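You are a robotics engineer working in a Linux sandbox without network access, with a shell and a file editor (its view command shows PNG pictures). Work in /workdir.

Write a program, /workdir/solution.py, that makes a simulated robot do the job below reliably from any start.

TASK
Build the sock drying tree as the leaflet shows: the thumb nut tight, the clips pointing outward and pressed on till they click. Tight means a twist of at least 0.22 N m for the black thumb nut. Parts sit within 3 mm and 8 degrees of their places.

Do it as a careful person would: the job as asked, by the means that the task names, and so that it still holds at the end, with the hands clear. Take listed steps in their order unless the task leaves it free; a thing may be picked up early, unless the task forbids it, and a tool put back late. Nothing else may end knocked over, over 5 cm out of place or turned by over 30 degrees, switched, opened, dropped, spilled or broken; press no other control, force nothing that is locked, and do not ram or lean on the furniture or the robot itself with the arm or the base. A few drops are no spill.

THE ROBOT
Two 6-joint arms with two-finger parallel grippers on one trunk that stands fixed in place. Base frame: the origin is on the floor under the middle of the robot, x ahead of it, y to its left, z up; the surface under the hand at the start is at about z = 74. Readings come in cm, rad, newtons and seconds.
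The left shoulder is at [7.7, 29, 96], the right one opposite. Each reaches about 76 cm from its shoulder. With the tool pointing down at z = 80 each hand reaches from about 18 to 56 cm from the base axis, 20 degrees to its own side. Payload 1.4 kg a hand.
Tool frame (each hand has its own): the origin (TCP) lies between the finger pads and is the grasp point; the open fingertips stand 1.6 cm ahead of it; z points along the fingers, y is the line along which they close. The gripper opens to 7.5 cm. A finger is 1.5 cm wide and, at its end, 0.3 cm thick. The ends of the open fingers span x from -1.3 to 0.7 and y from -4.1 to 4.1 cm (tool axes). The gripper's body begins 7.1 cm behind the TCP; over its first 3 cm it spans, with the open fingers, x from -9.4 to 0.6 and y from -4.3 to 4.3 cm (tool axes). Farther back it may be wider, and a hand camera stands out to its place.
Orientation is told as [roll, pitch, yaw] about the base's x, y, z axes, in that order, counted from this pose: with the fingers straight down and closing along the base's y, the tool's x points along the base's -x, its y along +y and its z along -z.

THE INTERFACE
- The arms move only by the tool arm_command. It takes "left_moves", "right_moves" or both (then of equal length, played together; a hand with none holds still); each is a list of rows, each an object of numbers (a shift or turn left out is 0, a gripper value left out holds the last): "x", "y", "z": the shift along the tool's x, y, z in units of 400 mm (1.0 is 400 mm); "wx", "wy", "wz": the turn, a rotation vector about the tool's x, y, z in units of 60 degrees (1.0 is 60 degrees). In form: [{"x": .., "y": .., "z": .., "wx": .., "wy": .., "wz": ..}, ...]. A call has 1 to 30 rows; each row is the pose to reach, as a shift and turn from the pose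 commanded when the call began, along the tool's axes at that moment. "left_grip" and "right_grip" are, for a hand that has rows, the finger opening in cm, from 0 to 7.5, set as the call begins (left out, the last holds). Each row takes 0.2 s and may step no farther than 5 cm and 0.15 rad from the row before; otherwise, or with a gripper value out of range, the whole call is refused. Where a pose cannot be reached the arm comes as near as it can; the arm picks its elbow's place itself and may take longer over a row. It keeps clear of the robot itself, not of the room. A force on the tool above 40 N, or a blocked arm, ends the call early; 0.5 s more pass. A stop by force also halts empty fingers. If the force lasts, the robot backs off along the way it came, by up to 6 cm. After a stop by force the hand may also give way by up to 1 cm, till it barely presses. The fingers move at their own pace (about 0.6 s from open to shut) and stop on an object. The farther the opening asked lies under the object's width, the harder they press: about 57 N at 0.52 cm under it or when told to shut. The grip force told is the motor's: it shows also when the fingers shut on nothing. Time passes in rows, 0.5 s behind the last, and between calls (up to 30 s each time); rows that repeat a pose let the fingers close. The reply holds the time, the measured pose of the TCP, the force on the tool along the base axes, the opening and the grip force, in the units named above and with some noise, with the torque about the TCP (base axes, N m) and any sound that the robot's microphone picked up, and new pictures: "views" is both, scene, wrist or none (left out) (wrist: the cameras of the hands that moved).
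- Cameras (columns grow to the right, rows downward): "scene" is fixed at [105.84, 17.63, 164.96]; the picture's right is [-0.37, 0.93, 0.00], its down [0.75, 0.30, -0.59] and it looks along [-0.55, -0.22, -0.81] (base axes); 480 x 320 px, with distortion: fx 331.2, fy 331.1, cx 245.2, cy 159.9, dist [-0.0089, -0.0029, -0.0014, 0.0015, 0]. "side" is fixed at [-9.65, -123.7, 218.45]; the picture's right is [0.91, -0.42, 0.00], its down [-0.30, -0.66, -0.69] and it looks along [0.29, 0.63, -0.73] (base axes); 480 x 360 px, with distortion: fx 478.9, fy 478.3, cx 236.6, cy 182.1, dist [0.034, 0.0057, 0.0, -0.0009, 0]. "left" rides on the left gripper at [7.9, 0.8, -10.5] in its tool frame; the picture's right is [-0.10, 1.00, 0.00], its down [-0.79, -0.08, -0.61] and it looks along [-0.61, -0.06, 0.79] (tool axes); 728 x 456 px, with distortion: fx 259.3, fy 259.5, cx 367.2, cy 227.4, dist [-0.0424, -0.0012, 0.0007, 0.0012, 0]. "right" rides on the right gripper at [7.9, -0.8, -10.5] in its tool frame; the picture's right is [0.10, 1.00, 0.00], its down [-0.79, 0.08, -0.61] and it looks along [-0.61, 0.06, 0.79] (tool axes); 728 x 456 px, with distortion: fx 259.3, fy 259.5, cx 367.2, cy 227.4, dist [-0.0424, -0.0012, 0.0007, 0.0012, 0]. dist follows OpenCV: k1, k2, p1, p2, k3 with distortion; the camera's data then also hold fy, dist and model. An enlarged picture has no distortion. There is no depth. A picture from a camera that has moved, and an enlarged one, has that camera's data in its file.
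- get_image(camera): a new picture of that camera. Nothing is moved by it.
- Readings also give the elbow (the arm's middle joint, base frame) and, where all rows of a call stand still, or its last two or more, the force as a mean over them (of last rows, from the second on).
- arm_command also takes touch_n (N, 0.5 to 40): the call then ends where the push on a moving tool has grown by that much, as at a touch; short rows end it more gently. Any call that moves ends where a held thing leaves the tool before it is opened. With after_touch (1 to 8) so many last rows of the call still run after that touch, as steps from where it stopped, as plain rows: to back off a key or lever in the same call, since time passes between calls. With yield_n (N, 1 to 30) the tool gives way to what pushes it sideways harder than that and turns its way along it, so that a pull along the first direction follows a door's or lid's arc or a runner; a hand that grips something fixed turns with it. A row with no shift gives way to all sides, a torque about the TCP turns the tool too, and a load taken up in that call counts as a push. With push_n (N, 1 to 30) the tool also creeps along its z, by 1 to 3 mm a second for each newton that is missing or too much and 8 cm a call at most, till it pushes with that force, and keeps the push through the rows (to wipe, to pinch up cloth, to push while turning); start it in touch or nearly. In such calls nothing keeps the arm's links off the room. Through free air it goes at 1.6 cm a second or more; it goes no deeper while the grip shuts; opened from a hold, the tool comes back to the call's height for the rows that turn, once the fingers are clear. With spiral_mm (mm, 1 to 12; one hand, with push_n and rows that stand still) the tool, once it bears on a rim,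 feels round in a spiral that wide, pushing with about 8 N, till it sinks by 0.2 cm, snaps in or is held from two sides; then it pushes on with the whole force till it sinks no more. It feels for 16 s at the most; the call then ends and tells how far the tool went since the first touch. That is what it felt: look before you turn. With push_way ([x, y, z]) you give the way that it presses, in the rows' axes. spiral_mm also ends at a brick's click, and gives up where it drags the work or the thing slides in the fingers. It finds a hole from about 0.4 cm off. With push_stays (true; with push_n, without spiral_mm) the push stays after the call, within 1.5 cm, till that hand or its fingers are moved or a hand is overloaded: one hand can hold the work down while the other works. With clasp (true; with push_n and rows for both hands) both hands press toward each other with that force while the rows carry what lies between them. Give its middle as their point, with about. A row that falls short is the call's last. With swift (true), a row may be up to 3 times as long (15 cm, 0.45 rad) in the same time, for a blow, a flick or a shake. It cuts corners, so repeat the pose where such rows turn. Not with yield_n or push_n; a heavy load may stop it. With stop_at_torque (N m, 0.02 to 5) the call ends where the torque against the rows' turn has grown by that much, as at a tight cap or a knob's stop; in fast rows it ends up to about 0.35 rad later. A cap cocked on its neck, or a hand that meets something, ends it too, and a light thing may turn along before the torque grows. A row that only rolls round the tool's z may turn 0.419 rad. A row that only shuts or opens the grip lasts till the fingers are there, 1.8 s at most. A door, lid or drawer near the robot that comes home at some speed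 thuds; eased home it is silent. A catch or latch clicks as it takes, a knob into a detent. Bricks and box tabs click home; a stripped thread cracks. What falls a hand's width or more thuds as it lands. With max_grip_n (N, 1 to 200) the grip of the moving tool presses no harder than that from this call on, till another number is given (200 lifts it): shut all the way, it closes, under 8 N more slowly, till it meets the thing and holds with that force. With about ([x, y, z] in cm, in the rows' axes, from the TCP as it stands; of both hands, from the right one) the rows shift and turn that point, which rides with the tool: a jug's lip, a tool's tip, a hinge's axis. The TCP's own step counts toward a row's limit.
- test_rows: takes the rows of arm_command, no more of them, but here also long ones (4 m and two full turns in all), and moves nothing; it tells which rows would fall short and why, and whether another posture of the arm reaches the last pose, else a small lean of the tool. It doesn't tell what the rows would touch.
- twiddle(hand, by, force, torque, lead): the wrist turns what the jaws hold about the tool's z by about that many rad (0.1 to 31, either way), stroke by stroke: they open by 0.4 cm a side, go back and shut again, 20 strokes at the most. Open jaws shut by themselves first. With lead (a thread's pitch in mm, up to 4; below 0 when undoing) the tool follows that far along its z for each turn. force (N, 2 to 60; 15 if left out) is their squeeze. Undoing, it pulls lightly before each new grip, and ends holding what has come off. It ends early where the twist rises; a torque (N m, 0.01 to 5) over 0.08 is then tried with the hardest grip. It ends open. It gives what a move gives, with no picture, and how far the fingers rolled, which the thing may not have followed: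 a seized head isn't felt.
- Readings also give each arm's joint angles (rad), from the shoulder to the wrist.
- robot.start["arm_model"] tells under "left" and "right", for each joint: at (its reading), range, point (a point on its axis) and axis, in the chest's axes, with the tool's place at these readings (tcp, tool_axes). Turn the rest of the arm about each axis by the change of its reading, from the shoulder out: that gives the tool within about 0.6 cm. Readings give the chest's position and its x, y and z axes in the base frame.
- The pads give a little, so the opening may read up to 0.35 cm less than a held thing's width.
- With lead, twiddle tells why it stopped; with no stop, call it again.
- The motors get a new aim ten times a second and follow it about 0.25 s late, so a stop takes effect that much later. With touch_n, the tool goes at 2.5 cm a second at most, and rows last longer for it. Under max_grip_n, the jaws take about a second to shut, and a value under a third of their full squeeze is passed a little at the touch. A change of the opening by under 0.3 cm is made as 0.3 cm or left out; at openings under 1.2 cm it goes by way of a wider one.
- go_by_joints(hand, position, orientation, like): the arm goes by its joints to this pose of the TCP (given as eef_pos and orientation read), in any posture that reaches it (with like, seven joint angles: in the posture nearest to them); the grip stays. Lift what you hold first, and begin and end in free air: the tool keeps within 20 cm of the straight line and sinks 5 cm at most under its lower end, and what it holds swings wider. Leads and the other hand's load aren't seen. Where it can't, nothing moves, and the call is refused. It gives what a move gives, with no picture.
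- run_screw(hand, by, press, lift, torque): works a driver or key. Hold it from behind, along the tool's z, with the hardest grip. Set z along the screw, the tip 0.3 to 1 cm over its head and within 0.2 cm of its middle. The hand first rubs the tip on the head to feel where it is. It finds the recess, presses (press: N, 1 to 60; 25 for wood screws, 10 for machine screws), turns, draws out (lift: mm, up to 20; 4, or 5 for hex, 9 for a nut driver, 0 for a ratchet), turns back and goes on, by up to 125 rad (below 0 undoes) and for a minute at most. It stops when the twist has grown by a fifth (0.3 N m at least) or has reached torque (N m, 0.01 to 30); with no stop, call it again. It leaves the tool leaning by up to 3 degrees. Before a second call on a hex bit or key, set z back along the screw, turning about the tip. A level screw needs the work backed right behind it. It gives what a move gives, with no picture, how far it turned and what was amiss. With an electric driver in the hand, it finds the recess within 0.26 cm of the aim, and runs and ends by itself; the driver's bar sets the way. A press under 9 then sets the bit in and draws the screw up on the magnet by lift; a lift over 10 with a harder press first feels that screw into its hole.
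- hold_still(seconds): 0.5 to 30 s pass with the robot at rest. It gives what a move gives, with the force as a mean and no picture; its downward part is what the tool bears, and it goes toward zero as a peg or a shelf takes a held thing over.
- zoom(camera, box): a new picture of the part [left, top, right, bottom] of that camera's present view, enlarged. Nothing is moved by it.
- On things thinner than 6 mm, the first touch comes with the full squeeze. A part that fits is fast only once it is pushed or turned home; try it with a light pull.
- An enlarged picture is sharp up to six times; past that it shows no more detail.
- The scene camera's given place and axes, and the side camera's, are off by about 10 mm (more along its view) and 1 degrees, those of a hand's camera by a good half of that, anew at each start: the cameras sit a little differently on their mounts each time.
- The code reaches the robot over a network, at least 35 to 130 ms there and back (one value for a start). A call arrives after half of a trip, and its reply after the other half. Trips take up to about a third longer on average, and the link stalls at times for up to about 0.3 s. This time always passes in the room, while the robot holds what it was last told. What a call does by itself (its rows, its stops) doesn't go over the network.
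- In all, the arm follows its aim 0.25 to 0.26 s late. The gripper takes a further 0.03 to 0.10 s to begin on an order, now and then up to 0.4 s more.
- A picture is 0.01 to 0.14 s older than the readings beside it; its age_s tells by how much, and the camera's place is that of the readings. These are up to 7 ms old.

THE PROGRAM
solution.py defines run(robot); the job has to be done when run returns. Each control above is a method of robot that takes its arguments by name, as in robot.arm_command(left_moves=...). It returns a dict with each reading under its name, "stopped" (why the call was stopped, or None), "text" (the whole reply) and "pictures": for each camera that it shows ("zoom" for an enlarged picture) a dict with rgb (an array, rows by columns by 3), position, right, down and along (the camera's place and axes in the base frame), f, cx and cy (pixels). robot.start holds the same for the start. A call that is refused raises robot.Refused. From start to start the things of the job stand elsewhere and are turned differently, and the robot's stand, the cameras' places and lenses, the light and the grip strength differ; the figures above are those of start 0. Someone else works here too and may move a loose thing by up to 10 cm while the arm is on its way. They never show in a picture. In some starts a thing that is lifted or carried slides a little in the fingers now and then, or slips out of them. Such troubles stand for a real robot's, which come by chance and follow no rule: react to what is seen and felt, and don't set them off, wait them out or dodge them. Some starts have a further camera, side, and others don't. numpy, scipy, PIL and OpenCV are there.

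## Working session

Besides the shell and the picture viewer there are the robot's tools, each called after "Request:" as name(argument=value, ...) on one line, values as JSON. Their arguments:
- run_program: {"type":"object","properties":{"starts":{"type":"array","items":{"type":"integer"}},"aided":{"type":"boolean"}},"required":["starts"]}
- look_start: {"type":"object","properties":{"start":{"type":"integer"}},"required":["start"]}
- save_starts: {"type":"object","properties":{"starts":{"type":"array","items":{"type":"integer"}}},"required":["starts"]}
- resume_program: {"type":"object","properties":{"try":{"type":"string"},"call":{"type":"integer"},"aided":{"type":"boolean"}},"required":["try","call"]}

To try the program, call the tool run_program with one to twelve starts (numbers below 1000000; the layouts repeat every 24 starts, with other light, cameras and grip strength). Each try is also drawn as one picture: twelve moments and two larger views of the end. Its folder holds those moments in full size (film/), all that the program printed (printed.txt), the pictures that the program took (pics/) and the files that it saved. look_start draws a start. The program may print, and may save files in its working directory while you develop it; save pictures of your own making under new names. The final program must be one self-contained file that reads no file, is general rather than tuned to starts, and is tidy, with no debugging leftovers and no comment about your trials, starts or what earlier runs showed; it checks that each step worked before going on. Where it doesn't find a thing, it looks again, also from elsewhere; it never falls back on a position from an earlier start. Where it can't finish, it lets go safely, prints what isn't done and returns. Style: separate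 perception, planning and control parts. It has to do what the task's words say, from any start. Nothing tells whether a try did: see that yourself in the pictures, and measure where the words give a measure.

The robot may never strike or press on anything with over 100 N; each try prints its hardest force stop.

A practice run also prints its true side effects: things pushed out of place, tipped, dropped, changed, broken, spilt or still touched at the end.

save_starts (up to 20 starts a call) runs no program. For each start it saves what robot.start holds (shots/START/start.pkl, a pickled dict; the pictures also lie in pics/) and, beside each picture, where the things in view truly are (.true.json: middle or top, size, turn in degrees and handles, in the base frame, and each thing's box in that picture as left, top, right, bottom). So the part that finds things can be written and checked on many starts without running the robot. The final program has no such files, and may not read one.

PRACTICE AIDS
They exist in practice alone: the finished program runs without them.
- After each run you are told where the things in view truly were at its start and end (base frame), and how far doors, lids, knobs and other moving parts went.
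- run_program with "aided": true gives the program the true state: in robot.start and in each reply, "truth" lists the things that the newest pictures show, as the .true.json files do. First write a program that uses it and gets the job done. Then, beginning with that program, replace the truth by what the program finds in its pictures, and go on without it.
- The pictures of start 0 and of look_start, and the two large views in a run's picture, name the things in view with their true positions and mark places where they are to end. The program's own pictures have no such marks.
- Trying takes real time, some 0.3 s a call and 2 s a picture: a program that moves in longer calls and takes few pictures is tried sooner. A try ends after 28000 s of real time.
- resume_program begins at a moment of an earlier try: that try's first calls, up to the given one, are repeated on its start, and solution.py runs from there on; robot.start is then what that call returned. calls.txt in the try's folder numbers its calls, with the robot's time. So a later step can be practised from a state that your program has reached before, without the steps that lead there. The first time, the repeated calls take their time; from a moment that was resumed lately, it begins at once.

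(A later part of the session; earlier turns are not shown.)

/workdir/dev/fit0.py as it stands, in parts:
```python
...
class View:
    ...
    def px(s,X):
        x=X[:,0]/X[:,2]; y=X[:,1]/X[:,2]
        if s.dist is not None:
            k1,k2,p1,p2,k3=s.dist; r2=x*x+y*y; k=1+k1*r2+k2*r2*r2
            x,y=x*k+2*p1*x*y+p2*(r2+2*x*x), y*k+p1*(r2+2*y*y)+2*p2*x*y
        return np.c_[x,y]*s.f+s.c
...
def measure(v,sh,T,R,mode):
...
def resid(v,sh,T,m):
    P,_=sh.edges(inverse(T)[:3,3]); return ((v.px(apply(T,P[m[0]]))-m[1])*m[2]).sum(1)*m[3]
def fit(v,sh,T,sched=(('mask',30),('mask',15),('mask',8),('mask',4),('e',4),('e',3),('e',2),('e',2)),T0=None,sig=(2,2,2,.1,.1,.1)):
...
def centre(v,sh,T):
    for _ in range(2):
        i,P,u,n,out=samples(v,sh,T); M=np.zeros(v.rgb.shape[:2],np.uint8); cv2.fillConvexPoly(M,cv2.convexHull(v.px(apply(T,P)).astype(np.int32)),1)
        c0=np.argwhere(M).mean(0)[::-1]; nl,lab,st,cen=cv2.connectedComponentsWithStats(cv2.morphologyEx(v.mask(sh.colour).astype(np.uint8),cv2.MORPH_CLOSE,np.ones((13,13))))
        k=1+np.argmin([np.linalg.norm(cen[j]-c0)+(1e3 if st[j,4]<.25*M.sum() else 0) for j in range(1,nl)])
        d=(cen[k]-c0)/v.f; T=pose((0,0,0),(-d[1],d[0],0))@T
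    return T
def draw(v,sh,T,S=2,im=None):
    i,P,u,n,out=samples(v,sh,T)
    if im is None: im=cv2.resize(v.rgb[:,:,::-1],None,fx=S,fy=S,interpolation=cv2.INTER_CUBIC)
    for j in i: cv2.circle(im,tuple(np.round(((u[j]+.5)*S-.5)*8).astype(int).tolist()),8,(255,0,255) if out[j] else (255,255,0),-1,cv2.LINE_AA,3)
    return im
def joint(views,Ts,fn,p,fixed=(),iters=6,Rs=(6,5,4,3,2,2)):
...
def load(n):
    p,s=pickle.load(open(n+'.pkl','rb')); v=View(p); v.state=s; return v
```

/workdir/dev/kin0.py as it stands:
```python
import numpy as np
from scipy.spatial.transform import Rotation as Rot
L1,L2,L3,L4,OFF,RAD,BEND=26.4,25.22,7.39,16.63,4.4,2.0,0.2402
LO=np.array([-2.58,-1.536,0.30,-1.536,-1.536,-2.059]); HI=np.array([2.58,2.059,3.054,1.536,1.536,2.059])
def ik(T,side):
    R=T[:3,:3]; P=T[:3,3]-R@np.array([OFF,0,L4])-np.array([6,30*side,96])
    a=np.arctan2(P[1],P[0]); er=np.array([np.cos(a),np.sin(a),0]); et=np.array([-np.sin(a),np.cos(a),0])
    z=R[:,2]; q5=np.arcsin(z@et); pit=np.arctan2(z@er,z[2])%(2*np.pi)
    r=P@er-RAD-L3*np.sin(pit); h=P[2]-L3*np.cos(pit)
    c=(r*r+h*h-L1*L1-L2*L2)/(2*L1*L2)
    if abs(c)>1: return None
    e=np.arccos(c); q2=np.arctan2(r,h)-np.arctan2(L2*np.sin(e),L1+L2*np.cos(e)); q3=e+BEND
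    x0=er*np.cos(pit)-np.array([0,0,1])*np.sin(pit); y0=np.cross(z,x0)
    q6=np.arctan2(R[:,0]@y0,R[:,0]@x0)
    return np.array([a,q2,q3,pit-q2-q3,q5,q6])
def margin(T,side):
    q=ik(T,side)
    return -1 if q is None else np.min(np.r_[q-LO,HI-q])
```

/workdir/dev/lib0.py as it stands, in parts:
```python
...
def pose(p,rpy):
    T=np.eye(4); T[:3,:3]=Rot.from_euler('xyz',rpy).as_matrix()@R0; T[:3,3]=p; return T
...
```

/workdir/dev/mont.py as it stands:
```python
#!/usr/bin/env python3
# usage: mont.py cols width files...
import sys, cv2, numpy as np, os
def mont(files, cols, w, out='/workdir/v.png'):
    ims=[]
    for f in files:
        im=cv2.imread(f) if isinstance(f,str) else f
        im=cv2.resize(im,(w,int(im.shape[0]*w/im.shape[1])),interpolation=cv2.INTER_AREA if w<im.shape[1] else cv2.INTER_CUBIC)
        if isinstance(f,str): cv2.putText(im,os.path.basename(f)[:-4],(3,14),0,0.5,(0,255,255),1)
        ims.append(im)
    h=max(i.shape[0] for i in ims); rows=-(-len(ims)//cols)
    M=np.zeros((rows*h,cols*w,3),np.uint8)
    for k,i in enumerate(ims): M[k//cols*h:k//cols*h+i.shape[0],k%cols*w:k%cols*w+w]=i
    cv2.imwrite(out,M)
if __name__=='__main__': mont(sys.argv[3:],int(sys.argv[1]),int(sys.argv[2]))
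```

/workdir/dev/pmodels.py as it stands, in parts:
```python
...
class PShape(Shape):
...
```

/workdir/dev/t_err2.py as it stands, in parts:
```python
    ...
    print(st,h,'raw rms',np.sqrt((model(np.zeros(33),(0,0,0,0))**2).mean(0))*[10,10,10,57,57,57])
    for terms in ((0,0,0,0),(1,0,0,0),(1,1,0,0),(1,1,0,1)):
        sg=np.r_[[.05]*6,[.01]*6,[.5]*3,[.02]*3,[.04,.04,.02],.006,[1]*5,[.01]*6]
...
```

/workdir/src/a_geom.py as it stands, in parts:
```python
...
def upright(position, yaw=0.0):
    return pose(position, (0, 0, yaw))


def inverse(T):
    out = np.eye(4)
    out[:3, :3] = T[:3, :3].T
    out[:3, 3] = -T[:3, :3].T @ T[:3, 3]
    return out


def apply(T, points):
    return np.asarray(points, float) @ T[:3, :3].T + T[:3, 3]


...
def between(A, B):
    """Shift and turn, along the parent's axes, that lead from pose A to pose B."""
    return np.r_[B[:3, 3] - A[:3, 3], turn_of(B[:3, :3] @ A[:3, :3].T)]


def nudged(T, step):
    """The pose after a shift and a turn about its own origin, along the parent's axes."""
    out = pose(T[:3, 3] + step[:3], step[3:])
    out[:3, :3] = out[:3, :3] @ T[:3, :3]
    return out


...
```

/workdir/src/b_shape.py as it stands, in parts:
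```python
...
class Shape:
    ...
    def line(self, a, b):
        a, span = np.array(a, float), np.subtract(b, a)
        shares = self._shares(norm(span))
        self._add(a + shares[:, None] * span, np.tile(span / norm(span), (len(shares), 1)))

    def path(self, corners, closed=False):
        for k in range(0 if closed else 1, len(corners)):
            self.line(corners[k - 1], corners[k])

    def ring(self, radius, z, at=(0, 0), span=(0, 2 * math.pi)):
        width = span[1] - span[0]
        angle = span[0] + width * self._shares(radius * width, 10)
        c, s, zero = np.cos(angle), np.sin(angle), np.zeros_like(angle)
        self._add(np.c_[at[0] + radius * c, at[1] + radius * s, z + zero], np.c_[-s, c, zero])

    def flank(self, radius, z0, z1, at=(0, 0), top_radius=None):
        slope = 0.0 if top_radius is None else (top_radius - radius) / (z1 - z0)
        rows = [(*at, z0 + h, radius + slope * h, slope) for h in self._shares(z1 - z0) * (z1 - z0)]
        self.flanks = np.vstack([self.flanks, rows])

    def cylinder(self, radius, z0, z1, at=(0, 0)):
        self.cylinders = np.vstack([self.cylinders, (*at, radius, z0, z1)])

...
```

Request:
run_program(starts=[0])

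```text
start 0: the program ran to its end; ended at 189 s after 87 calls; force stops 0; side effects: none; picture: runs/011_start0/film.png
truly, at the start (base frame, cm): drying tree stand middle [45.0, -7.0, 83.1], turned -90.0 degrees; drip collar middle [51.2, -53.8, 75.5], turned -176.0 degrees; yellow hub middle [39.9, 33.2, 76.1], turned -117.0 degrees; green arm middle [30.8, -4.1, 74.7], turned 66.0 degrees; green arm middle [41.1, 4.9, 74.7], turned 12.0 degrees; green arm middle [52.6, 18.7, 74.7], turned -106.0 degrees; green arm middle [67.5, 37.4, 74.7], turned -11.0 degrees; green arm middle [30.8, 13.9, 74.7], turned -54.0 degrees; green arm middle [63.2, 15.4, 74.7], turned 98.0 degrees; blue clamp collar middle [59.6, 29.8, 75.2], turned 164.0 degrees; orange sock clip middle [34.7, -23.9, 74.6], turned -8.0 degrees; orange sock clip middle [54.8, 8.5, 74.6], turned 67.0 degrees; orange sock clip middle [49.5, -24.5, 74.6], turned 10.0 degrees; orange sock clip middle [56.0, -18.6, 74.6], turned -17.0 degrees; orange sock clip middle [62.3, -43.8, 74.6], turned -9.0 degrees; orange sock clip middle [63.1, -15.4, 74.6], turned 75.0 degrees
truly, at the end (base frame, cm): drying tree stand middle [45.0, -7.0, 83.1], turned -90.0 degrees; drip collar middle [51.2, -53.8, 75.5], turned -176.0 degrees; yellow hub middle [39.9, 33.2, 76.1], turned -117.0 degrees; green arm middle [30.8, -4.1, 74.7], turned 66.0 degrees; green arm middle [41.1, 4.9, 74.7], turned 12.0 degrees; green arm middle [52.6, 18.7, 74.7], turned -106.0 degrees; green arm middle [67.5, 37.4, 74.7], turned -11.0 degrees; green arm middle [30.8, 13.9, 74.7], turned -54.0 degrees; green arm middle [63.2, 15.4, 74.7], turned 98.0 degrees; blue clamp collar middle [59.6, 29.8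, 75.2], turned 164.0 degrees; orange sock clip middle [34.7, -23.9, 74.6], turned -8.0 degrees; orange sock clip middle [54.8, 8.5, 74.6], turned 67.0 degrees; orange sock clip middle [49.5, -24.5, 74.6], turned 10.0 degrees; orange sock clip middle [56.0, -18.6, 74.6], turned -17.0 degrees; orange sock clip middle [62.3, -43.8, 74.6], turned -9.0 degrees; orange sock clip middle [63.1, -15.4, 74.6], turned 75.0 degrees
clock: 42.9
left_eef_pos: [30.92, 12.23, 96.45]
left_orientation: [-0.009, 0.002, -0.002]
left_force: [0.6, 1.2, -0.5]
left_torque: [-0.01, 0.01, 0.03]
left_grip_width: 7.49
left_finger_force: 0.0
left_joint angles: [0.541, 0.267, 0.0, 1.581, 1.288, 1.562, 0.539]
left_elbow: [13.69, 25.4, 121.51]
right_eef_pos: [36.03, -34.17, 89.77]
right_orientation: [0.003, -0.072, 0.339]
right_force: [2.8, 0.0, 0.4]
right_torque: [-0.03, 0.03, -0.04]
right_grip_width: 7.49
right_finger_force: 0.0
right_joint angles: [-0.094, 0.255, 0.0, 1.859, 0.965, 1.538, -0.431]
right_elbow: [14.6, -30.81, 121.6]
chest position: [-0.0, -0.01, 95.99]
chest axes: [[1.0, 0.0, 0.0], [0.0, 1.0, 0.0], [0.0, 0.0, 1.0]]
nut1 unreachable -1 [ 56.5 -32.5  80. ]
{'stopped': None, 'clock': 189.1, 'left_eef_pos': [30.92, 12.23, 96.45], 'left_orientation': [-0.009, 0.002, -0.002], 'left_force': [-0.5, 0.4, -0.8], 'left_torque': [0.02, 0.02, -0.01], 'left_grip_width': 7.49, 'left_finger_force': 0.0, 'left_joint angles': [0.541, 0.267, 0.0, 1.581, 1.288, 1.562, 0.539], 'left_elbow': [13.69, 25.4, 121.51], 'right_eef_pos': [37.64, -39.95, 84.45], 'right_orientation': [-0.003, 0.014, -0.004], 'right_force': [0.5, 0.0, -0.9], 'right_torque': [-0.01, 0.0, 0.0], 'right_grip_width': 0.0, 'right_finger_force': 43.0, 'right_joint angles': [-0.267, 0.508, 0.0, 1.738, 0.908, 1.578, -0.264], 'right_elbow':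 [20.3, -33.9, 119.1], "right joints allow a turn about the tool's z of": [2.443, -1.745], 'chest position': [-0.0, -0.01, 95.99], 'chest axes': [[1.0, 0.0, 0.0], [0.0, 1.0, 0.0], [0.0, 0.0, 1.0]]}
```

```bash
cd /workdir; cat > dev/t_k.py <<'E'
from fit0 import *
import lib0
from kin0 import *
np.set_printoptions(precision=2,suppress=True,linewidth=170)
def fk(q,side,links=False):
    T=pose((6,30*side,96),(0,0,q[0])); F=[(T[:3,3],T[:3,2])]
    T=T@pose((RAD,0,0),(0,q[1],0)); F.append((T[:3,3],T[:3,1]))
    T=T@pose((0,0,L1),(0,q[2]-BEND,0)); F.append((T[:3,3],T[:3,1]))
    T=T@pose((0,0,L2),(0,q[3]+BEND,0)); F.append((T[:3,3],T[:3,1]))
    T=T@pose((0,0,L3),(-q[4],0,0)); F.append((T[:3,3],-T[:3,0]))
    T=T@pose((0,0,0),(0,0,q[5])); F.append((T[:3,3],T[:3,2]))
    T=T@pose((OFF,0,L4))
    return (T,F) if links else T
L=pickle.load(open('/workdir/runs/011_start0/log.pkl','rb'))
print([k for k in L[3][3]]); print(L[3][3]['text'][:900])
D=[]
for n,h,C,r in L:
    M=lib0.pose(r[h+'_eef_pos'],r[h+'_orientation']); q=ik(M,-1); qc=ik(C,-1); T,F=fk(q,-1,True)
    f=np.array(r.get(h+'_mean force',r[h+'_force'])); t=np.array(r.get(h+'_mean torque',r[h+'_torque']))
    tau=np.array([a@(np.cross((T[:3,3]-p)/100,f)+t) for p,a in F]); D.append((n,qc-q,tau))
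    if n!='w20': print(n,(qc-q)*1000,tau,f,t,M[:3,3])
for nm in ('w8','w20'):
  X=np.array([d[1] for d in D if d[0]==nm]); Y=np.array([d[2] for d in D if d[0]==nm])
  for j in range(6):
    c=np.polyfit(X[:,j],Y[:,j],1); print(nm,j,c,np.std(Y[:,j]-np.polyval(c,X[:,j])).round(3),np.sort(X[:,j]*1000).round(0) if nm=='w20' else '')
E
cd dev; python3 t_k.py; cd ..; head -3 runs/011_start0/printed.txt | cut -c1-300; python3 dev/mont.py 3 560 runs/011_start0/nut?.png
```

```text
['stopped', 'text', 'clock', 'left_eef_pos', 'left_orientation', 'left_force', 'left_mean force', 'left_torque', 'left_grip_width', 'left_finger_force', 'left_joint angles', 'left_elbow', 'right_eef_pos', 'right_orientation', 'right_force', 'right_mean force', 'right_torque', 'right_grip_width', 'right_finger_force', 'right_joint angles', 'right_elbow', 'chest position', 'chest axes']
clock: 18.7
left_eef_pos: [30.92, 12.23, 96.45]
left_orientation: [-0.009, 0.002, -0.004]
left_force: [0.6, 0.0, -0.2]
left_mean force: [0.0, 0.24, -0.03]
left_torque: [-0.02, 0.0, 0.0]
left_grip_width: 7.49
left_finger_force: 0.0
left_joint angles: [0.541, 0.267, 0.0, 1.581, 1.288, 1.562, 0.539]
left_elbow: [13.69, 25.4, 121.51]
right_eef_pos: [30.65, -36.37, 90.09]
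right_orientation: [-0.037, -0.098, 0.159]
right_force: [1.3, 0.8, -0.4]
right_mean force: [1.58, -0.14, 0.29]
right_torque: [-0.02, 0.0, -0.04]
right_grip_width: 7.49
right_finger_force: 0.0
right_joint angles: [-0.194, 0.04, 0.0, 2.091, 0.906, 1.571, -0.351]
right_elbow: [9.01, -30.6, 122.4]
chest position: [-0.0, -0.01, 95.99]
chest axes: [[1.0, 0.0, 0.0], [0.0, 1.0, 0.0], [0.0, 0.0, 1.0]]
start [-0.46 -0.12  0.14 -0.02  0.   -0.46] [ 0.05 -0.01 -0.01 -0.01 -0.01 -0.03] [0.06 0.05 0.03] [-0.02  0.01  0.03] [ 26.86 -46.   101.87]
w8 [ 2.49  8.71  5.42 -4.99  1.64  3.12] [-0.03 -0.17 -0.13  0.06 -0.01 -0.02] [-0.08 -0.17  0.75] [0.03 0.03 0.02] [ 34.23 -36.32  93.33]
w8 [ 4.58 11.5   3.95 -6.54 -6.89  5.83] [-0.03 -0.14 -0.08  0.03 -0.02 -0.06] [-0.18 -0.25  0.47] [ 0.02 -0.02  0.05] [ 35.97 -34.63  91.36]
w8 [-2.63 -9.98  8.03 -1.95  6.96 -8.37] [ 0.03 -0.16 -0.58 -0.38  0.    0.02] [ 1.58 -0.14  0.29] [-0.02  0.   -0.04] [ 30.65 -36.37  90.09]
w8 [  2.03   9.89 -11.41   7.08   5.06   5.26] [-0.02  0.21  0.57  0.36 -0.07 -0.05] [-1.46 -0.04 -0.5 ] [-0.03  0.02  0.06] [ 34.47 -34.58  91.8 ]
w8 [  3.19  12.43 -11.12  -0.63  -5.57   3.05] [-0.08  0.14  0.5   0.36 -0.02  0.02] [-1.43  0.06 -0.16] [ 0.01  0.02 -0.01] [ 35.06 -35.83  90.97]
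w8 [ -6.17 -13.22   8.91   7.35   6.12 -11.08] [ 0.07 -0.09 -0.46 -0.36  0.01 -0.01] [ 1.45 -0.05  0.05] [-0.03 -0.01 -0.01] [ 32.88 -36.28  91.61]
w8 [ -1.85 -10.85  -9.08   4.56   1.71  -0.31] [0.02 0.23 0.25 0.03 0.01 0.03] [-0.15  0.2  -0.88] [-0.02  0.   -0.02] [ 32.84 -36.13  92.68]
w8 [ -0.31  10.03 -11.63   7.74  -4.56   4.66] [-0.06  0.14  0.44  0.28  0.   -0.01] [-1.27 -0.07 -0.37] [ 0.03 -0.01  0.02] [ 35.92 -34.75  92.4 ]
gbj [  3.94 -18.36  12.09  -8.63   4.17  -5.61] [ 0.08 -0.26 -0.95 -0.64  0.01 -0.  ] [2.8 0.  0.4] [-0.03  0.03 -0.04] [ 36.03 -34.17  89.77]
gbj2 [  4.15 -18.08  11.73  -8.49   4.28  -7.4 ] [-0.08 -0.12 -0.58 -0.43 -0.07 -0.04] [ 1.77 -0.48  0.04] [-0.02  0.01 -0.01] [ 36.02 -34.17  89.77]
press [-1.6  13.22  4.48 -5.7   6.08 -4.61] [ 0.01 -0.19 -0.09  0.05 -0.01  0.02] [0.04 0.08 0.66] [-0.01  0.03 -0.02] [ 38.26 -40.1   78.02]
press [-1.51 11.36  7.36 -6.73  6.08 -4.52] [ 0.05 -0.21 -0.11  0.04 -0.01 -0.03] [0.09 0.02 0.69] [0.   0.03 0.03] [ 38.32 -40.12  77.51]
press [-0.97 12.72  0.68 -2.37  6.34 -3.98] [ 0.1  -0.21 -0.09  0.06  0.04  0.01] [0.11 0.28 0.76] [0.01 0.04 0.  ] [ 38.19 -40.11  76.93]
press [-2.41 12.27  3.08 -4.32  6.35 -5.42] [ 0.04 -0.15 -0.03  0.07  0.02  0.04] [-0.03  0.22  0.62] [ 0.    0.03 -0.03] [ 38.25 -40.07  76.46]
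press [-1.11 10.93  4.8  -3.73  6.08 -4.12] [ 0.05 -0.17 -0.07  0.04  0.01 -0.01] [0.01 0.12 0.58] [0.   0.01 0.01] [ 38.3  -40.13  75.94]
press [-1.41 14.89  3.19 -6.07  6.08 -4.42] [ 0.1  -1.31 -0.71  0.09 -0.02 -0.02] [0.35 0.13 3.94] [-0.01  0.01  0.02] [ 38.27 -40.11  75.55]
press [ -1.78  39.47   7.9  -36.34   6.35  -4.79] [ 0.12 -1.96 -0.4   0.72 -0.02  0.07] [-1.42  0.92  7.34] [ 0.    0.04 -0.03] [ 38.27 -40.1   75.52]
press [ -1.78  65.3    9.97 -64.24   6.35  -4.79] [ 0.32 -3.98 -0.95  1.31 -0.03  0.05] [-2.49  1.71 14.5 ] [0.   0.05 0.02] [ 38.27 -40.1   75.48]
press [  -1.12   87.05   18.92 -101.25    5.97   -4.11] [ 0.4  -5.7  -1.6   1.68 -0.04  0.11] [-2.8   2.17 20.22] [ 0.    0.06 -0.02] [ 38.27 -40.12  75.45]
press [  -0.84  106.68   30.81 -142.94    6.65   -3.84] [ 0.5  -7.71 -2.52  1.99 -0.08  0.1 ] [-2.63  2.39 26.52] [0.   0.07 0.  ] [ 38.26 -40.14  75.42]
w8 0 [-11.24  -0.01] 0.026 
w8 1 [2.38 0.01] 0.162 
w8 2 [-44.99  -0.03] 0.112 
w8 3 [7.07 0.04] 0.273 
w8 4 [ 0.24 -0.01] 0.025 
w8 5 [-2.46 -0.01] 0.027 
w20 0 [-13.94  -0.01] 0.04 [-6. -5. -4. -4. -4. -3. -2. -2. -2. -2. -0. -0.  1.  1.  1.  2.  2.  3.  4.  6.]
w20 1 [7.23 0.1 ] 0.11 [-15. -14. -13. -12. -10. -10.  -9.  -9.  -9.  -9.  -7.   2.   8.   9.   9.  10.  10.  11.  13.  14.]
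w20 2 [-46.62   0.  ] 0.156 [-13. -13. -12. -11. -10.  -9.  -9.  -8.  -8.  -7.  -7.  -3.  -1.   3.   5.   5.   7.   9.   9.  14.]
w20 3 [3.14 0.06] 0.284 [-12. -10. -10.  -8.  -8.  -8.  -6.  -4.  -2.  -0.  -0.   2.   3.   3.   3.   3.   4.   5.   5.   7.]
w20 4 [-1.56  0.01] 0.045 [-8. -8. -7. -6. -6. -4. -4. -3. -3. -1.  2.  3.  4.  4.  5.  5.  6.  6.  7.  9.]
w20 5 [-5.96  0.  ] 0.031 [-10.  -6.  -6.  -6.  -5.  -5.  -4.  -3.  -3.  -3.   1.   1.   2.   3.   4.   4.   5.   5.   6.   7.]
clock: 42.9
left_eef_pos: [30.92, 12.23, 96.45]
left_orientation: [-0.009, 0.002, -0.002]
```

View /workdir/v.png

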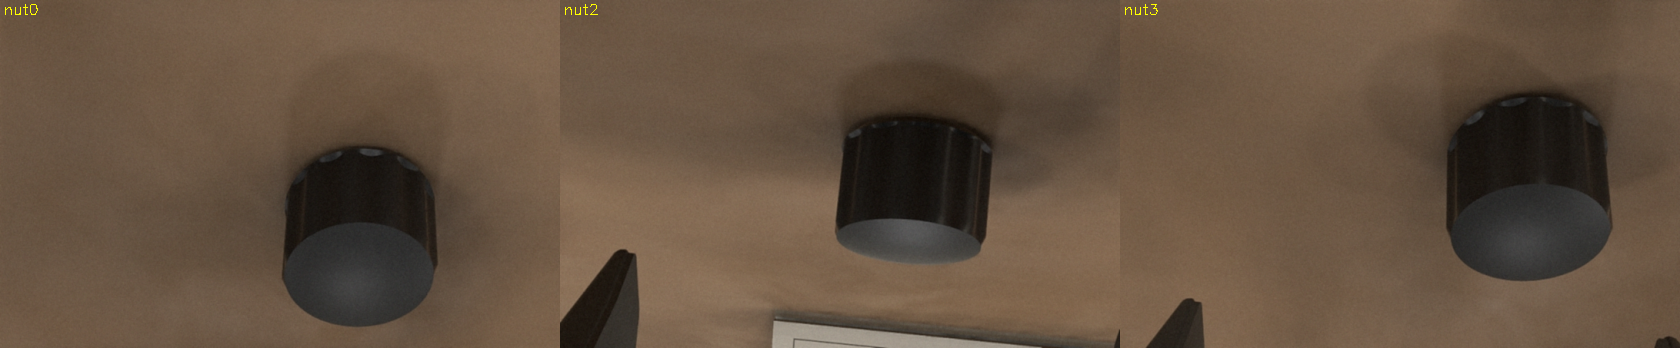

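```bash
cd /workdir; cat > dev/t_stand.py <<'E'
from fit0 import *
import mont
np.set_printoptions(precision=2,suppress=True,linewidth=170)
def stand(p,c=None):
    s=PShape('grey',0.3,c)
    s.ring(p['r0'],p['z0']); s.ring(p['r1'],p['z1']); s.flank(8,p['z0']+.1,p['z1']-.1); s.cylinder(7.7,p['z0'],p['z1'])
    s.spacing=.15
    s.rod(p['rp'],p['zb'],p['zs']); s.ring(p['rp'],p['zb']); s.ring(p['rp'],p['zs']); s.cylinder(.55,12,15.8)
    s.rod(p['rt'],16.1,18.0); s.ring(p['re'],18.2)
    return s
P=dict(r0=8,z0=.1,r1=7.9,z1=1.9,rp=.78,zb=2.0,zs=11.9,rt=.29,re=.2)
vs=[load('/workdir/runs/010_start0/stand%d'%k) for k in range(5) if __import__('os').path.exists('/workdir/runs/010_start0/stand%d.pkl'%k)]+[load('/workdir/runs/010_start0/standlow')]
def mask(s,c):
    h,sa,v=s.hsv.transpose(2,0,1); return ((h>150)&(h<290)&(sa<.4)&(v<.6)|(sa<.15)&(v<.45)).astype(np.float32)
View.mask=mask
Ts=[];ims=[]
for v in vs:
    sh=stand(P); T=inverse(v.T)@upright((45,-7,74))
    T,m,r=fit(v,sh,T,(('mask',40),('mask',20),('mask',8),('e',8),('e',6),('e',4),('e',3)),sig=(2,2,2,.03,.03,.03)); Ts.append(T)
Ts,P=joint(vs,Ts,stand,P,fixed=('r0',),Rs=(6,5,4,3,3,2,2))
for v,T in zip(vs,Ts):
    W=v.T@T; print(W[:3,3],W[:3,2]); im=draw(v,stand(P),T); u=v.px(apply(T,[(0,0,7)]))[0]*2; x0=int(max(0,u[0]-280)); ims.append(im[:640,x0:x0+560])
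mont.mont(ims,3,560)
def nut(p,c=None):
    s=PShape('dark',.1,c); s.ring(p['rt'],p['h']); s.rod(1.6,.25,p['h']-.25); s.ring(p['rb'],p['zb']); s.cylinder(1.5,p['zb'],p['h']); return s
P=dict(rt=1.5,h=2.3,rb=1.55,zb=0.05); vs=[load('/workdir/runs/011_start0/nut%d'%k) for k in (0,2,3)]; Ts=[]
View.mask=lambda s,c:((s.hsv[...,2]<.2)|(s.hsv[...,1]<.2)).astype(np.float32)
for v in vs:
    sh=nut(P); T=centre(v,sh,inverse(v.T)@upright((50.5,-32.5,74))); T,m,r=fit(v,sh,T,sig=(2,2,2,.02,.02,.02)); Ts.append(T)
Ts,P=joint(vs,Ts,nut,P,fixed=('zb',)); ims=[]
for v,T in zip(vs,Ts):
    W=v.T@T; print(W[:3,3],W[:3,2]); im=draw(v,nut(P),T); u=v.px(apply(T,[(0,0,1.2)]))[0]*2; ims.append(im[max(0,int(u[1])-280):int(u[1])+280,int(u[0])-280:int(u[0])+280])
mont.mont(ims,3,400,'/workdir/v2.png')
E
cd dev; python3 t_stand.py
```

```text
{'r0': 8.0, 'z0': 0.292, 'r1': 7.87, 'z1': 1.735, 'rp': 0.785, 'zb': 1.829, 'zs': 11.986, 'rt': 0.16, 're': 0.171} med [0.22, 0.2, 0.43, 0.16, 0.49]
[43.93 -6.55 73.76] [ 0.04 -0.02  1.  ]
[43.9  -6.56 73.2 ] [ 0.04 -0.01  1.  ]
[43.99 -6.85 74.03] [0.03 0.01 1.  ]
[44.41 -6.65 73.63] [ 0.03 -0.01  1.  ]
[44.63 -6.47 74.42] [ 0.02 -0.03  1.  ]
{'rt': 1.536, 'h': 2.285, 'rb': 1.521, 'zb': 0.05} med [0.38, 0.17, 0.44]
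[ 51.48 -30.62  74.37] [ 0.03 -0.04  1.  ]
[ 51.42 -30.85  73.67] [ 0.03 -0.04  1.  ]
[ 52.27 -30.61  74.19] [ 0.02 -0.01  1.  ]
```

View /workdir/v.png

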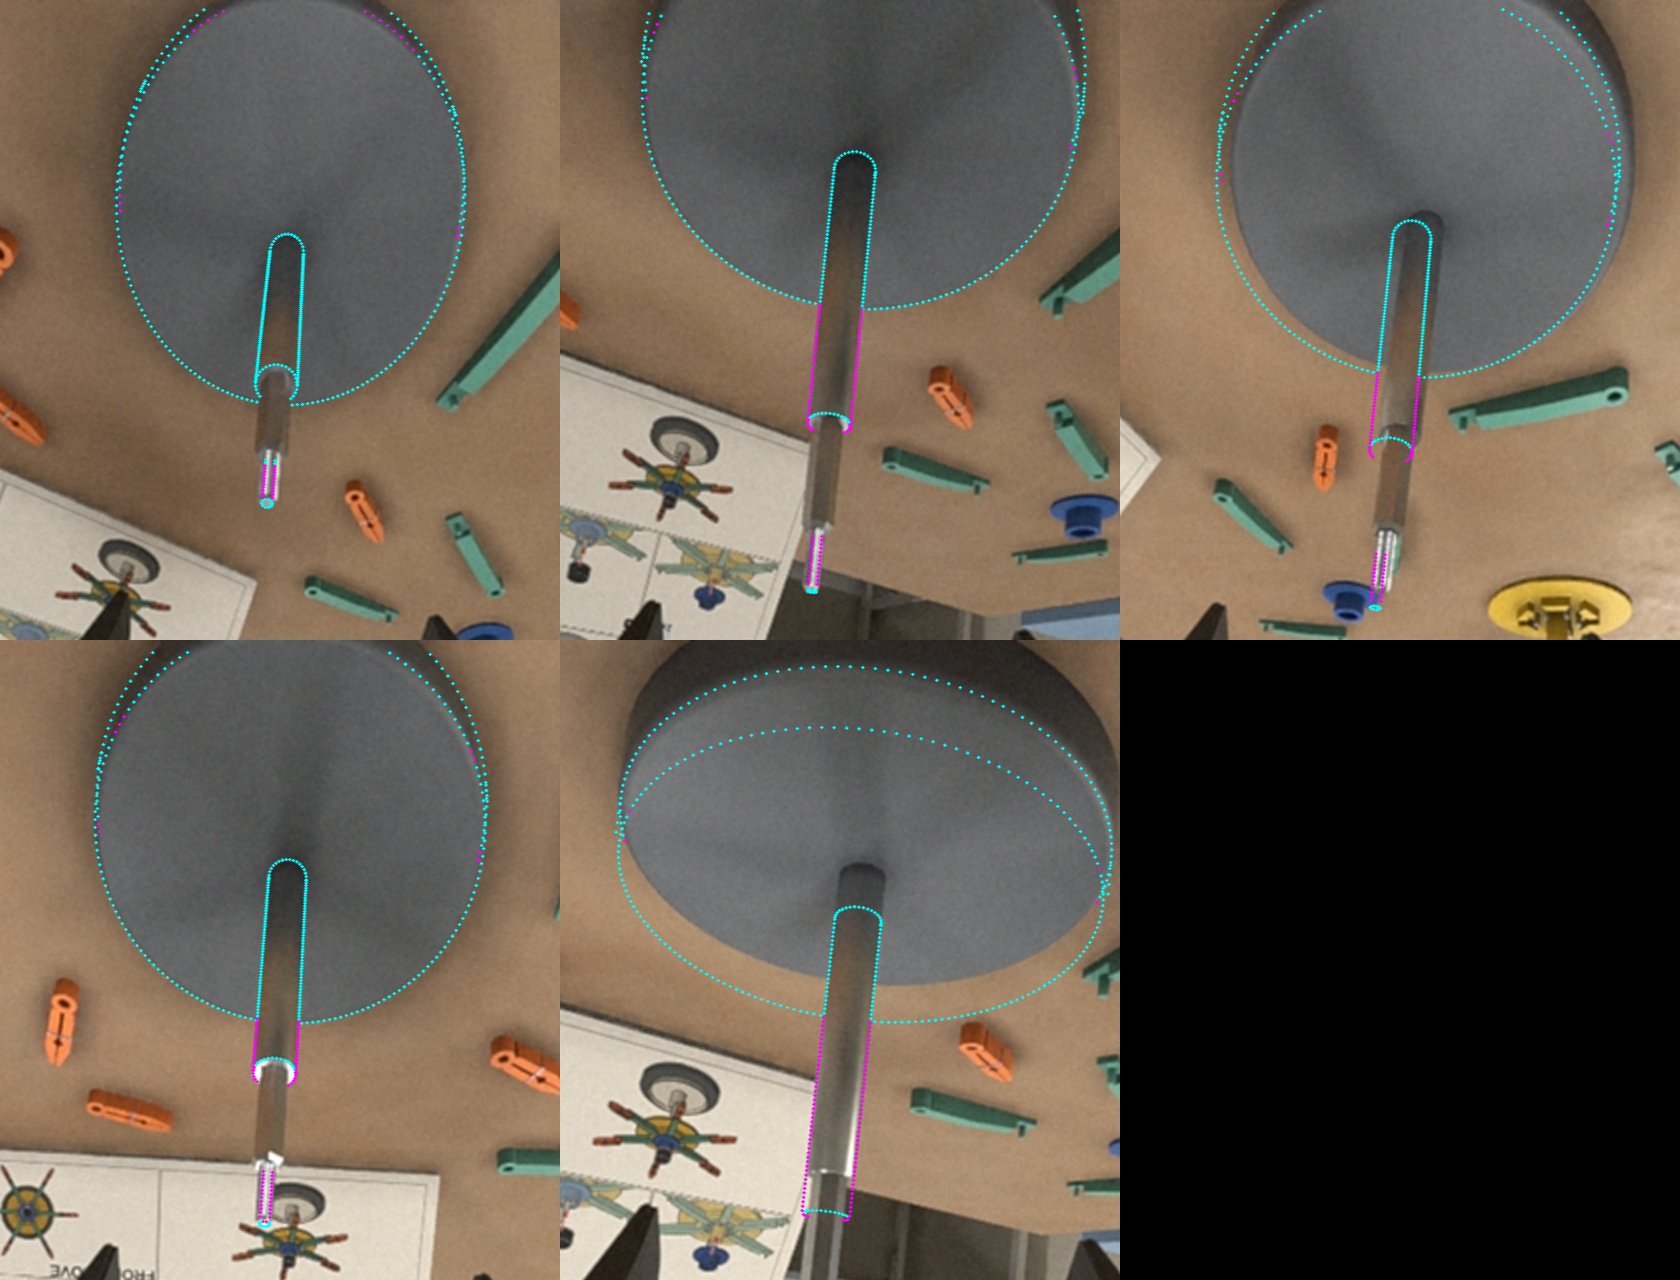

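View /workdir/v2.png

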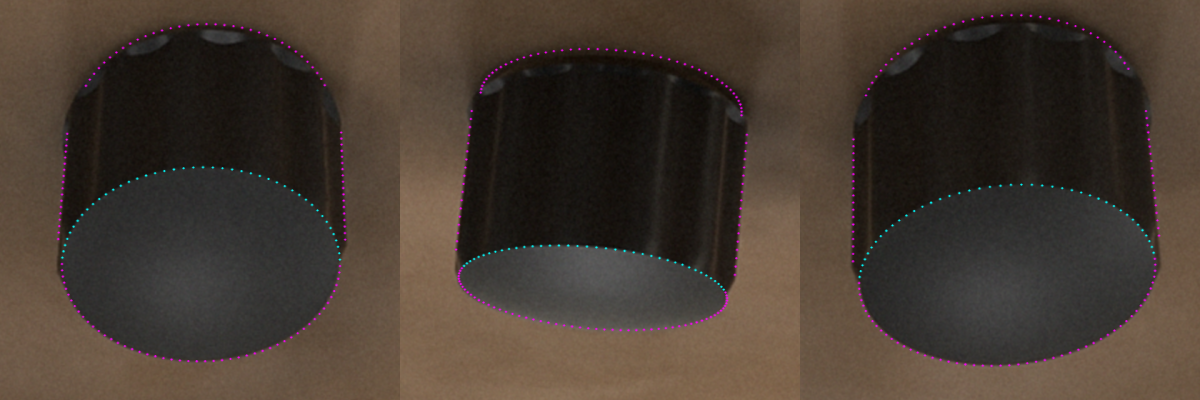

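```bash
cd /workdir; ls runs/007_start0/*f*.pkl; grep -n "f%\|'f'\|f{" runs/007_start0/solution.py; python3 dev/mont.py 2 728 $(ls runs/007_start0/leftf*.png | head -4)
```

```text
runs/007_start0/left0.pkl
runs/007_start0/left1.pkl
runs/007_start0/left10.pkl
runs/007_start0/left11.pkl
runs/007_start0/left12.pkl
runs/007_start0/left13.pkl
runs/007_start0/left14.pkl
runs/007_start0/left15.pkl
runs/007_start0/left16.pkl
runs/007_start0/left17.pkl
runs/007_start0/left18.pkl
runs/007_start0/left19.pkl
runs/007_start0/left2.pkl
runs/007_start0/left20.pkl
runs/007_start0/left21.pkl
runs/007_start0/left22.pkl
runs/007_start0/left23.pkl
runs/007_start0/left3.pkl
runs/007_start0/left4.pkl
runs/007_start0/left5.pkl
runs/007_start0/left6.pkl
runs/007_start0/left7.pkl
runs/007_start0/left8.pkl
runs/007_start0/left9.pkl
runs/007_start0/leftf0.5.pkl
runs/007_start0/leftf2.pkl
runs/007_start0/leftf4.pkl
runs/007_start0/leftf7.5.pkl
runs/007_start0/rightf0.5.pkl
runs/007_start0/rightf2.pkl
runs/007_start0/rightf4.pkl
runs/007_start0/rightf7.5.pkl
19:        u=proj(p,X); d=(np.array(X)-p['position'])@p['along']; s=max(rad/d*p['f'],38)
28:            b.go(h,b.cmd[h],grip=g,hold=3); b.zoom(h,[234,170,494,330],h+'f%g'%g)
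```

View /workdir/v.png

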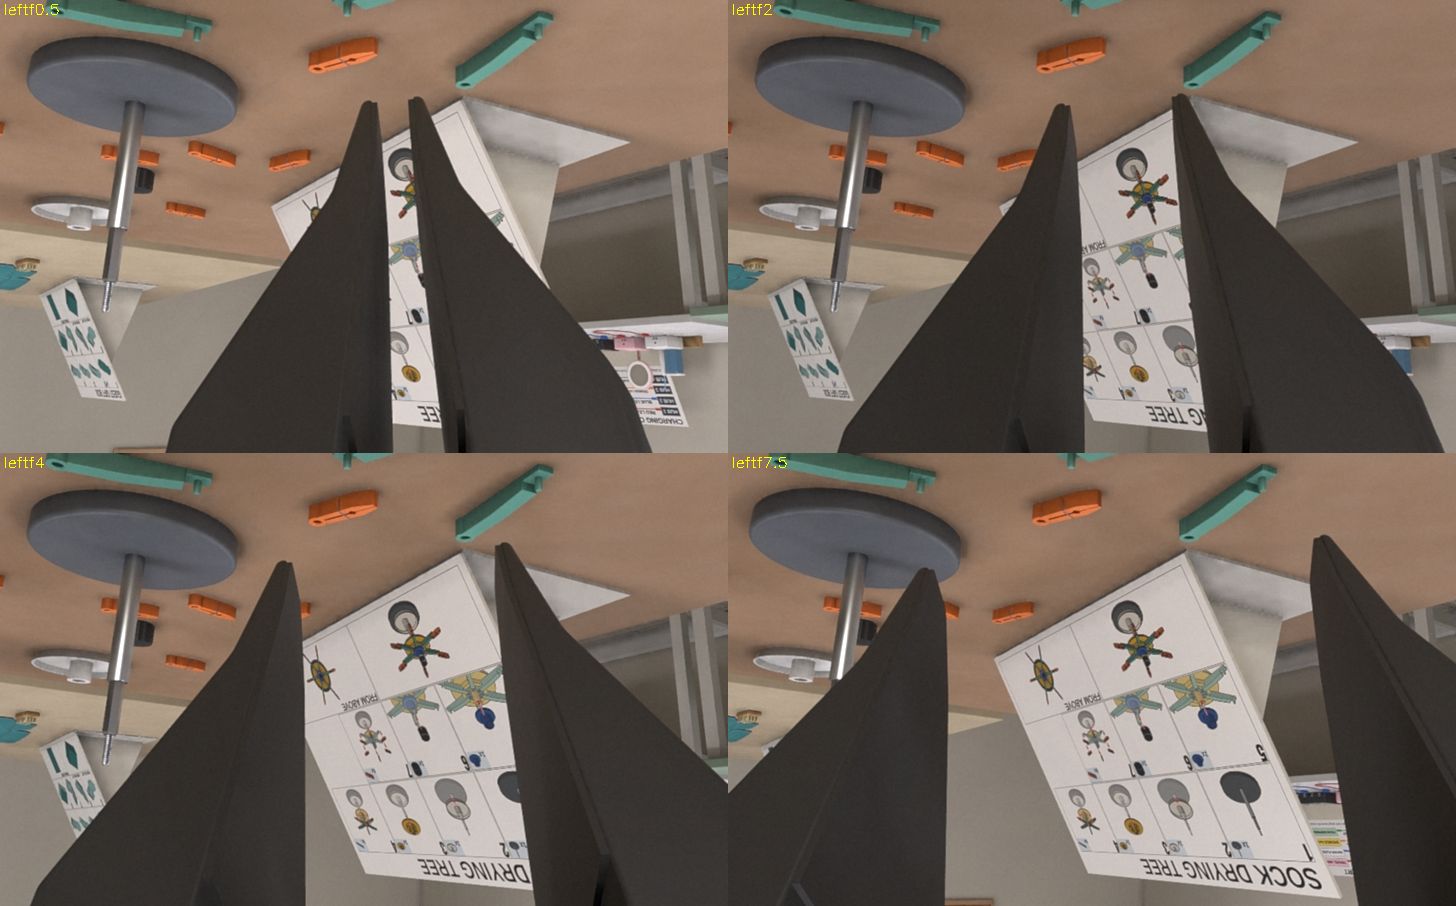

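```bash
cd /workdir/dev; sed -e 's/for terms in ((0,0,0,0),(1,0,0,0),(1,1,0,0),(1,1,0,1)):/for terms in ((1,1,0,0),):/' t_err2.py > t_err3.py; cat >> t_err3.py <<'E'
    OUT=globals().get('OUT',{}); OUT[st,h]=(M,M@pose(x[12:15],x[15:18]))
pickle.dump(OUT,open('mount.pkl','wb'))
E
python3 t_err3.py | cut -c1-260
cat > t_fing.py <<'E'
from fit0 import *
import mont
np.set_printoptions(precision=2,suppress=True,linewidth=170)
OUT=pickle.load(open('mount.pkl','rb'))
def fingers(p,w,c=None):
    s=PShape('dark',0.12,c)
    for g in (1,-1):
        o=[(p['xa'],p['ta'],p['za']),(p['xb'],p['tb'],p['zb']),(p['xc'],p['tc'],p['zc'])]
        i=[(p['x0'],0,p['z0']),(p['x1'],0,p['z1']),(p['x2'],0,-2.0),(p['x3'],0,-4.2)]
        s.path([(x,g*(w/2+t),z) for x,t,z in o]); s.path([(x,g*(w/2+p['dy']),z) for x,t,z in i])
        s.line((p['xt'],g*(w/2+.05),p['zt']),(p['xt'],g*(w/2+.2),p['zt']))
    return s
P=dict(xa=.5,ta=.3,za=1.5,xb=.55,tb=.85,zb=-1.2,xc=.55,tc=3.0,zc=-4.7,x0=-.6,z0=1.5,x1=-1.3,z1=.6,x2=-3.5,x3=-5.5,dy=0,xt=.45,zt=1.6)
sets=[]
for (st,h),(M0,M) in OUT.items():
    vs=[load(f'/workdir/runs/007_start{st}/{h}f{g}') for g in ('4','7.5','2')]
    sets.append([vs,[v.state[h+'_grip_width'] for v in vs],inverse(M),inverse(M),M0])
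keys=[k for k in P if k not in('dy',)]; P0=dict(P)
for R in (16,12,8,6,4,3,2,2):
    ms=[[measure(v,fingers(P,w),T,R,'e') for v,w in zip(vs,ws)] for vs,ws,T,_,_ in sets]; cs=fingers(P,4).counts; sc=max(.4,R/5)
    for it in range(3):
        n=len(keys)+6*len(sets); A=np.zeros((n,n)); b=np.zeros(n); rs=[]
        for j,k in enumerate(keys): A[j,j]=1/.15**2*4; b[j]=A[j,j]*(P[k]-P0[k])
        for a,(vs,ws,T,T0,_) in enumerate(sets):
            sl=slice(len(keys)+6*a,len(keys)+6*a+6); L=np.diag(1/np.array([.1,.1,.1,.008,.008,.008])**2)*4; A[sl,sl]+=L; b[sl]+=L@between(T0,T)
            for v,w,m in zip(vs,ws,ms[a]):
                s0=fingers(P,w,cs); r=resid(v,s0,T,m); J=np.zeros((len(r),n)); rs.append(np.median(abs(r)))
                for j,k in enumerate(keys): J[:,j]=(resid(v,fingers({**P,k:P[k]+1e-4},w,cs),T,m)-r)/1e-4
                for j,e in enumerate(np.eye(6)): J[:,len(keys)+6*a+j]=(resid(v,s0,nudged(T,e*1e-4),m)-r)/1e-4
                W=1/(1+(r/sc)**2)/sc**2; A+=J.T@(W[:,None]*J); b+=J.T@(W*r)
        x=-np.linalg.solve(A,b)
        for j,k in enumerate(keys): P[k]+=x[j]
        for a,s in enumerate(sets): s[2]=nudged(s[2],x[len(keys)+6*a:][:6])
print({k:round(float(x),3) for k,x in P.items()},np.array(rs))
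ims=[]
for vs,ws,T,T0,M0 in sets:
    d=between(np.eye(4),inverse(T0)@T); e=between(M0,inverse(T)); print(ws,'vs BA (tool axes)',d[:3],d[3:]*57.3,' vs nominal',e[:3],e[3:]*57.3); ims.append(draw(vs[len(ims)%3],fingers(P,ws[len(ims)%3]),T))
mont.mont(ims[:4],2,728)
E
python3 t_fing.py
```

```text
0 left raw rms [6.74 6.09 3.84 0.39 1.19 0.21]
   (1, 1, 0, 0) rms mm/deg [0.45 0.98 0.21 0.09 0.08 0.16] off [ 0.02 -0.24  0.16  1.02 -0.02 -0.03] sag [-0.   -0.    0.05  0.41  0.73  0.  ] cam [-0.31 -0.4  -0.18] [-0.16 -0.47  0.02] bl 
0 right raw rms [7.12 9.76 2.93 1.72 1.11 0.  ]
   (1, 1, 0, 0) rms mm/deg [0.8  0.95 0.43 0.09 0.12 0.  ] off [ 0.3  -1.15 -0.17 -1.72 -0.39 -1.38] sag [0.   0.05 0.13 0.12 0.72 0.  ] cam [-0.46 -0.2   0.29] [ 0.15 -0.61 -0.19] bl 
6 left raw rms [7.11 7.07 5.96 1.16 3.03 0.63]
   (1, 1, 0, 0) rms mm/deg [0.63 0.6  0.53 0.28 0.18 0.17] off [ 0.22 -1.26  1.23 -2.81 -0.53 -0.66] sag [-0.    0.08 -0.11  0.84  0.43 -0.  ] cam [ 0.01  0.22 -0.72] [-0.45  0.45  0.18] bl 
6 right raw rms [7.54 5.52 3.03 1.05 2.05 0.  ]
   (1, 1, 0, 0) rms mm/deg [0.45 0.83 0.34 0.12 0.21 0.  ] off [-0.65 -2.05  1.16 -1.88  1.87 -1.08] sag [-0.    0.1   0.04  0.45 -0.14 -0.  ] cam [0.34 0.05 0.36] [-0.06  0.03 -0.7 ] bl 
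21 left raw rms [2.26 5.16 1.52 0.58 1.45 1.75]
   (1, 1, 0, 0) rms mm/deg [0.82 0.88 0.54 0.17 0.11 0.21] off [-1.13  0.45 -0.82  1.03  0.65  1.07] sag [ 0.   -0.01  0.1   0.34 -0.02  0.  ] cam [0.03 0.38 0.31] [ 0.29 -0.42 -0.12] bl 
21 right raw rms [3.09 2.96 1.74 0.64 1.04 0.  ]
   (1, 1, 0, 0) rms mm/deg [0.34 0.78 0.36 0.07 0.13 0.  ] off [ 0.12 -1.49  0.82 -1.4  -0.51  0.4 ] sag [-0.    0.07  0.05  0.26  0.95  0.  ] cam [-0.04 -0.14  0.18] [-0.04 -0.28 -0.07] bl 
{'xa': 0.607, 'ta': 0.311, 'za': 1.502, 'xb': 0.622, 'tb': 0.754, 'zb': -1.06, 'xc': 0.616, 'tc': 2.382, 'zc': -4.961, 'x0': -0.62, 'z0': 1.518, 'x1': -1.674, 'z1': 0.376, 'x2': -3.11, 'x3': -5.071, 'dy': 0.0, 'xt': 0.586, 'zt': 1.697} [0.13 0.12 0.14 0.11 0.14 0.12 0.52 0.17 0.32 0.58 0.21 0.31 0.18 0.16 0.22 0.16 0.14 0.17]
[4.0, 7.49, 2.0] vs BA (tool axes) [ 0.1   0.03 -0.19] [ 0.12 -0.21  0.32]  vs nominal [ 0.32 -0.36  0.27] [ 0.25  0.09 -0.02]
[4.0, 7.49, 2.0] vs BA (tool axes) [ 0.03 -0.01  0.09] [ 0.   -0.3  -0.33]  vs nominal [-0.14 -0.4   0.22] [0.61 0.39 0.55]
[4.02, 7.49, 1.99] vs BA (tool axes) [ 0.03  0.02 -0.21] [ 0.07 -0.04 -0.06]  vs nominal [ 0.22  0.   -0.5 ] [-0.49 -0.45 -0.07]
[4.02, 7.49, 1.99] vs BA (tool axes) [ 0.03 -0.05  0.01] [-0.   -0.1  -0.75]  vs nominal [-0.27  0.52  0.23] [ 0.4  -0.    0.18]
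[3.99, 7.49, 2.01] vs BA (tool axes) [ 0.13  0.08 -0.19] [ 0.05 -0.12  0.3 ]  vs nominal [-0.63 -0.16  0.18] [ 0.32  0.45 -0.14]
[3.99, 7.49, 2.01] vs BA (tool axes) [ 0.04  0.01 -0.03] [-0.12 -0.34  0.3 ]  vs nominal [-0.1  -0.07  0.21] [ 0.38  0.27 -0.19]
```

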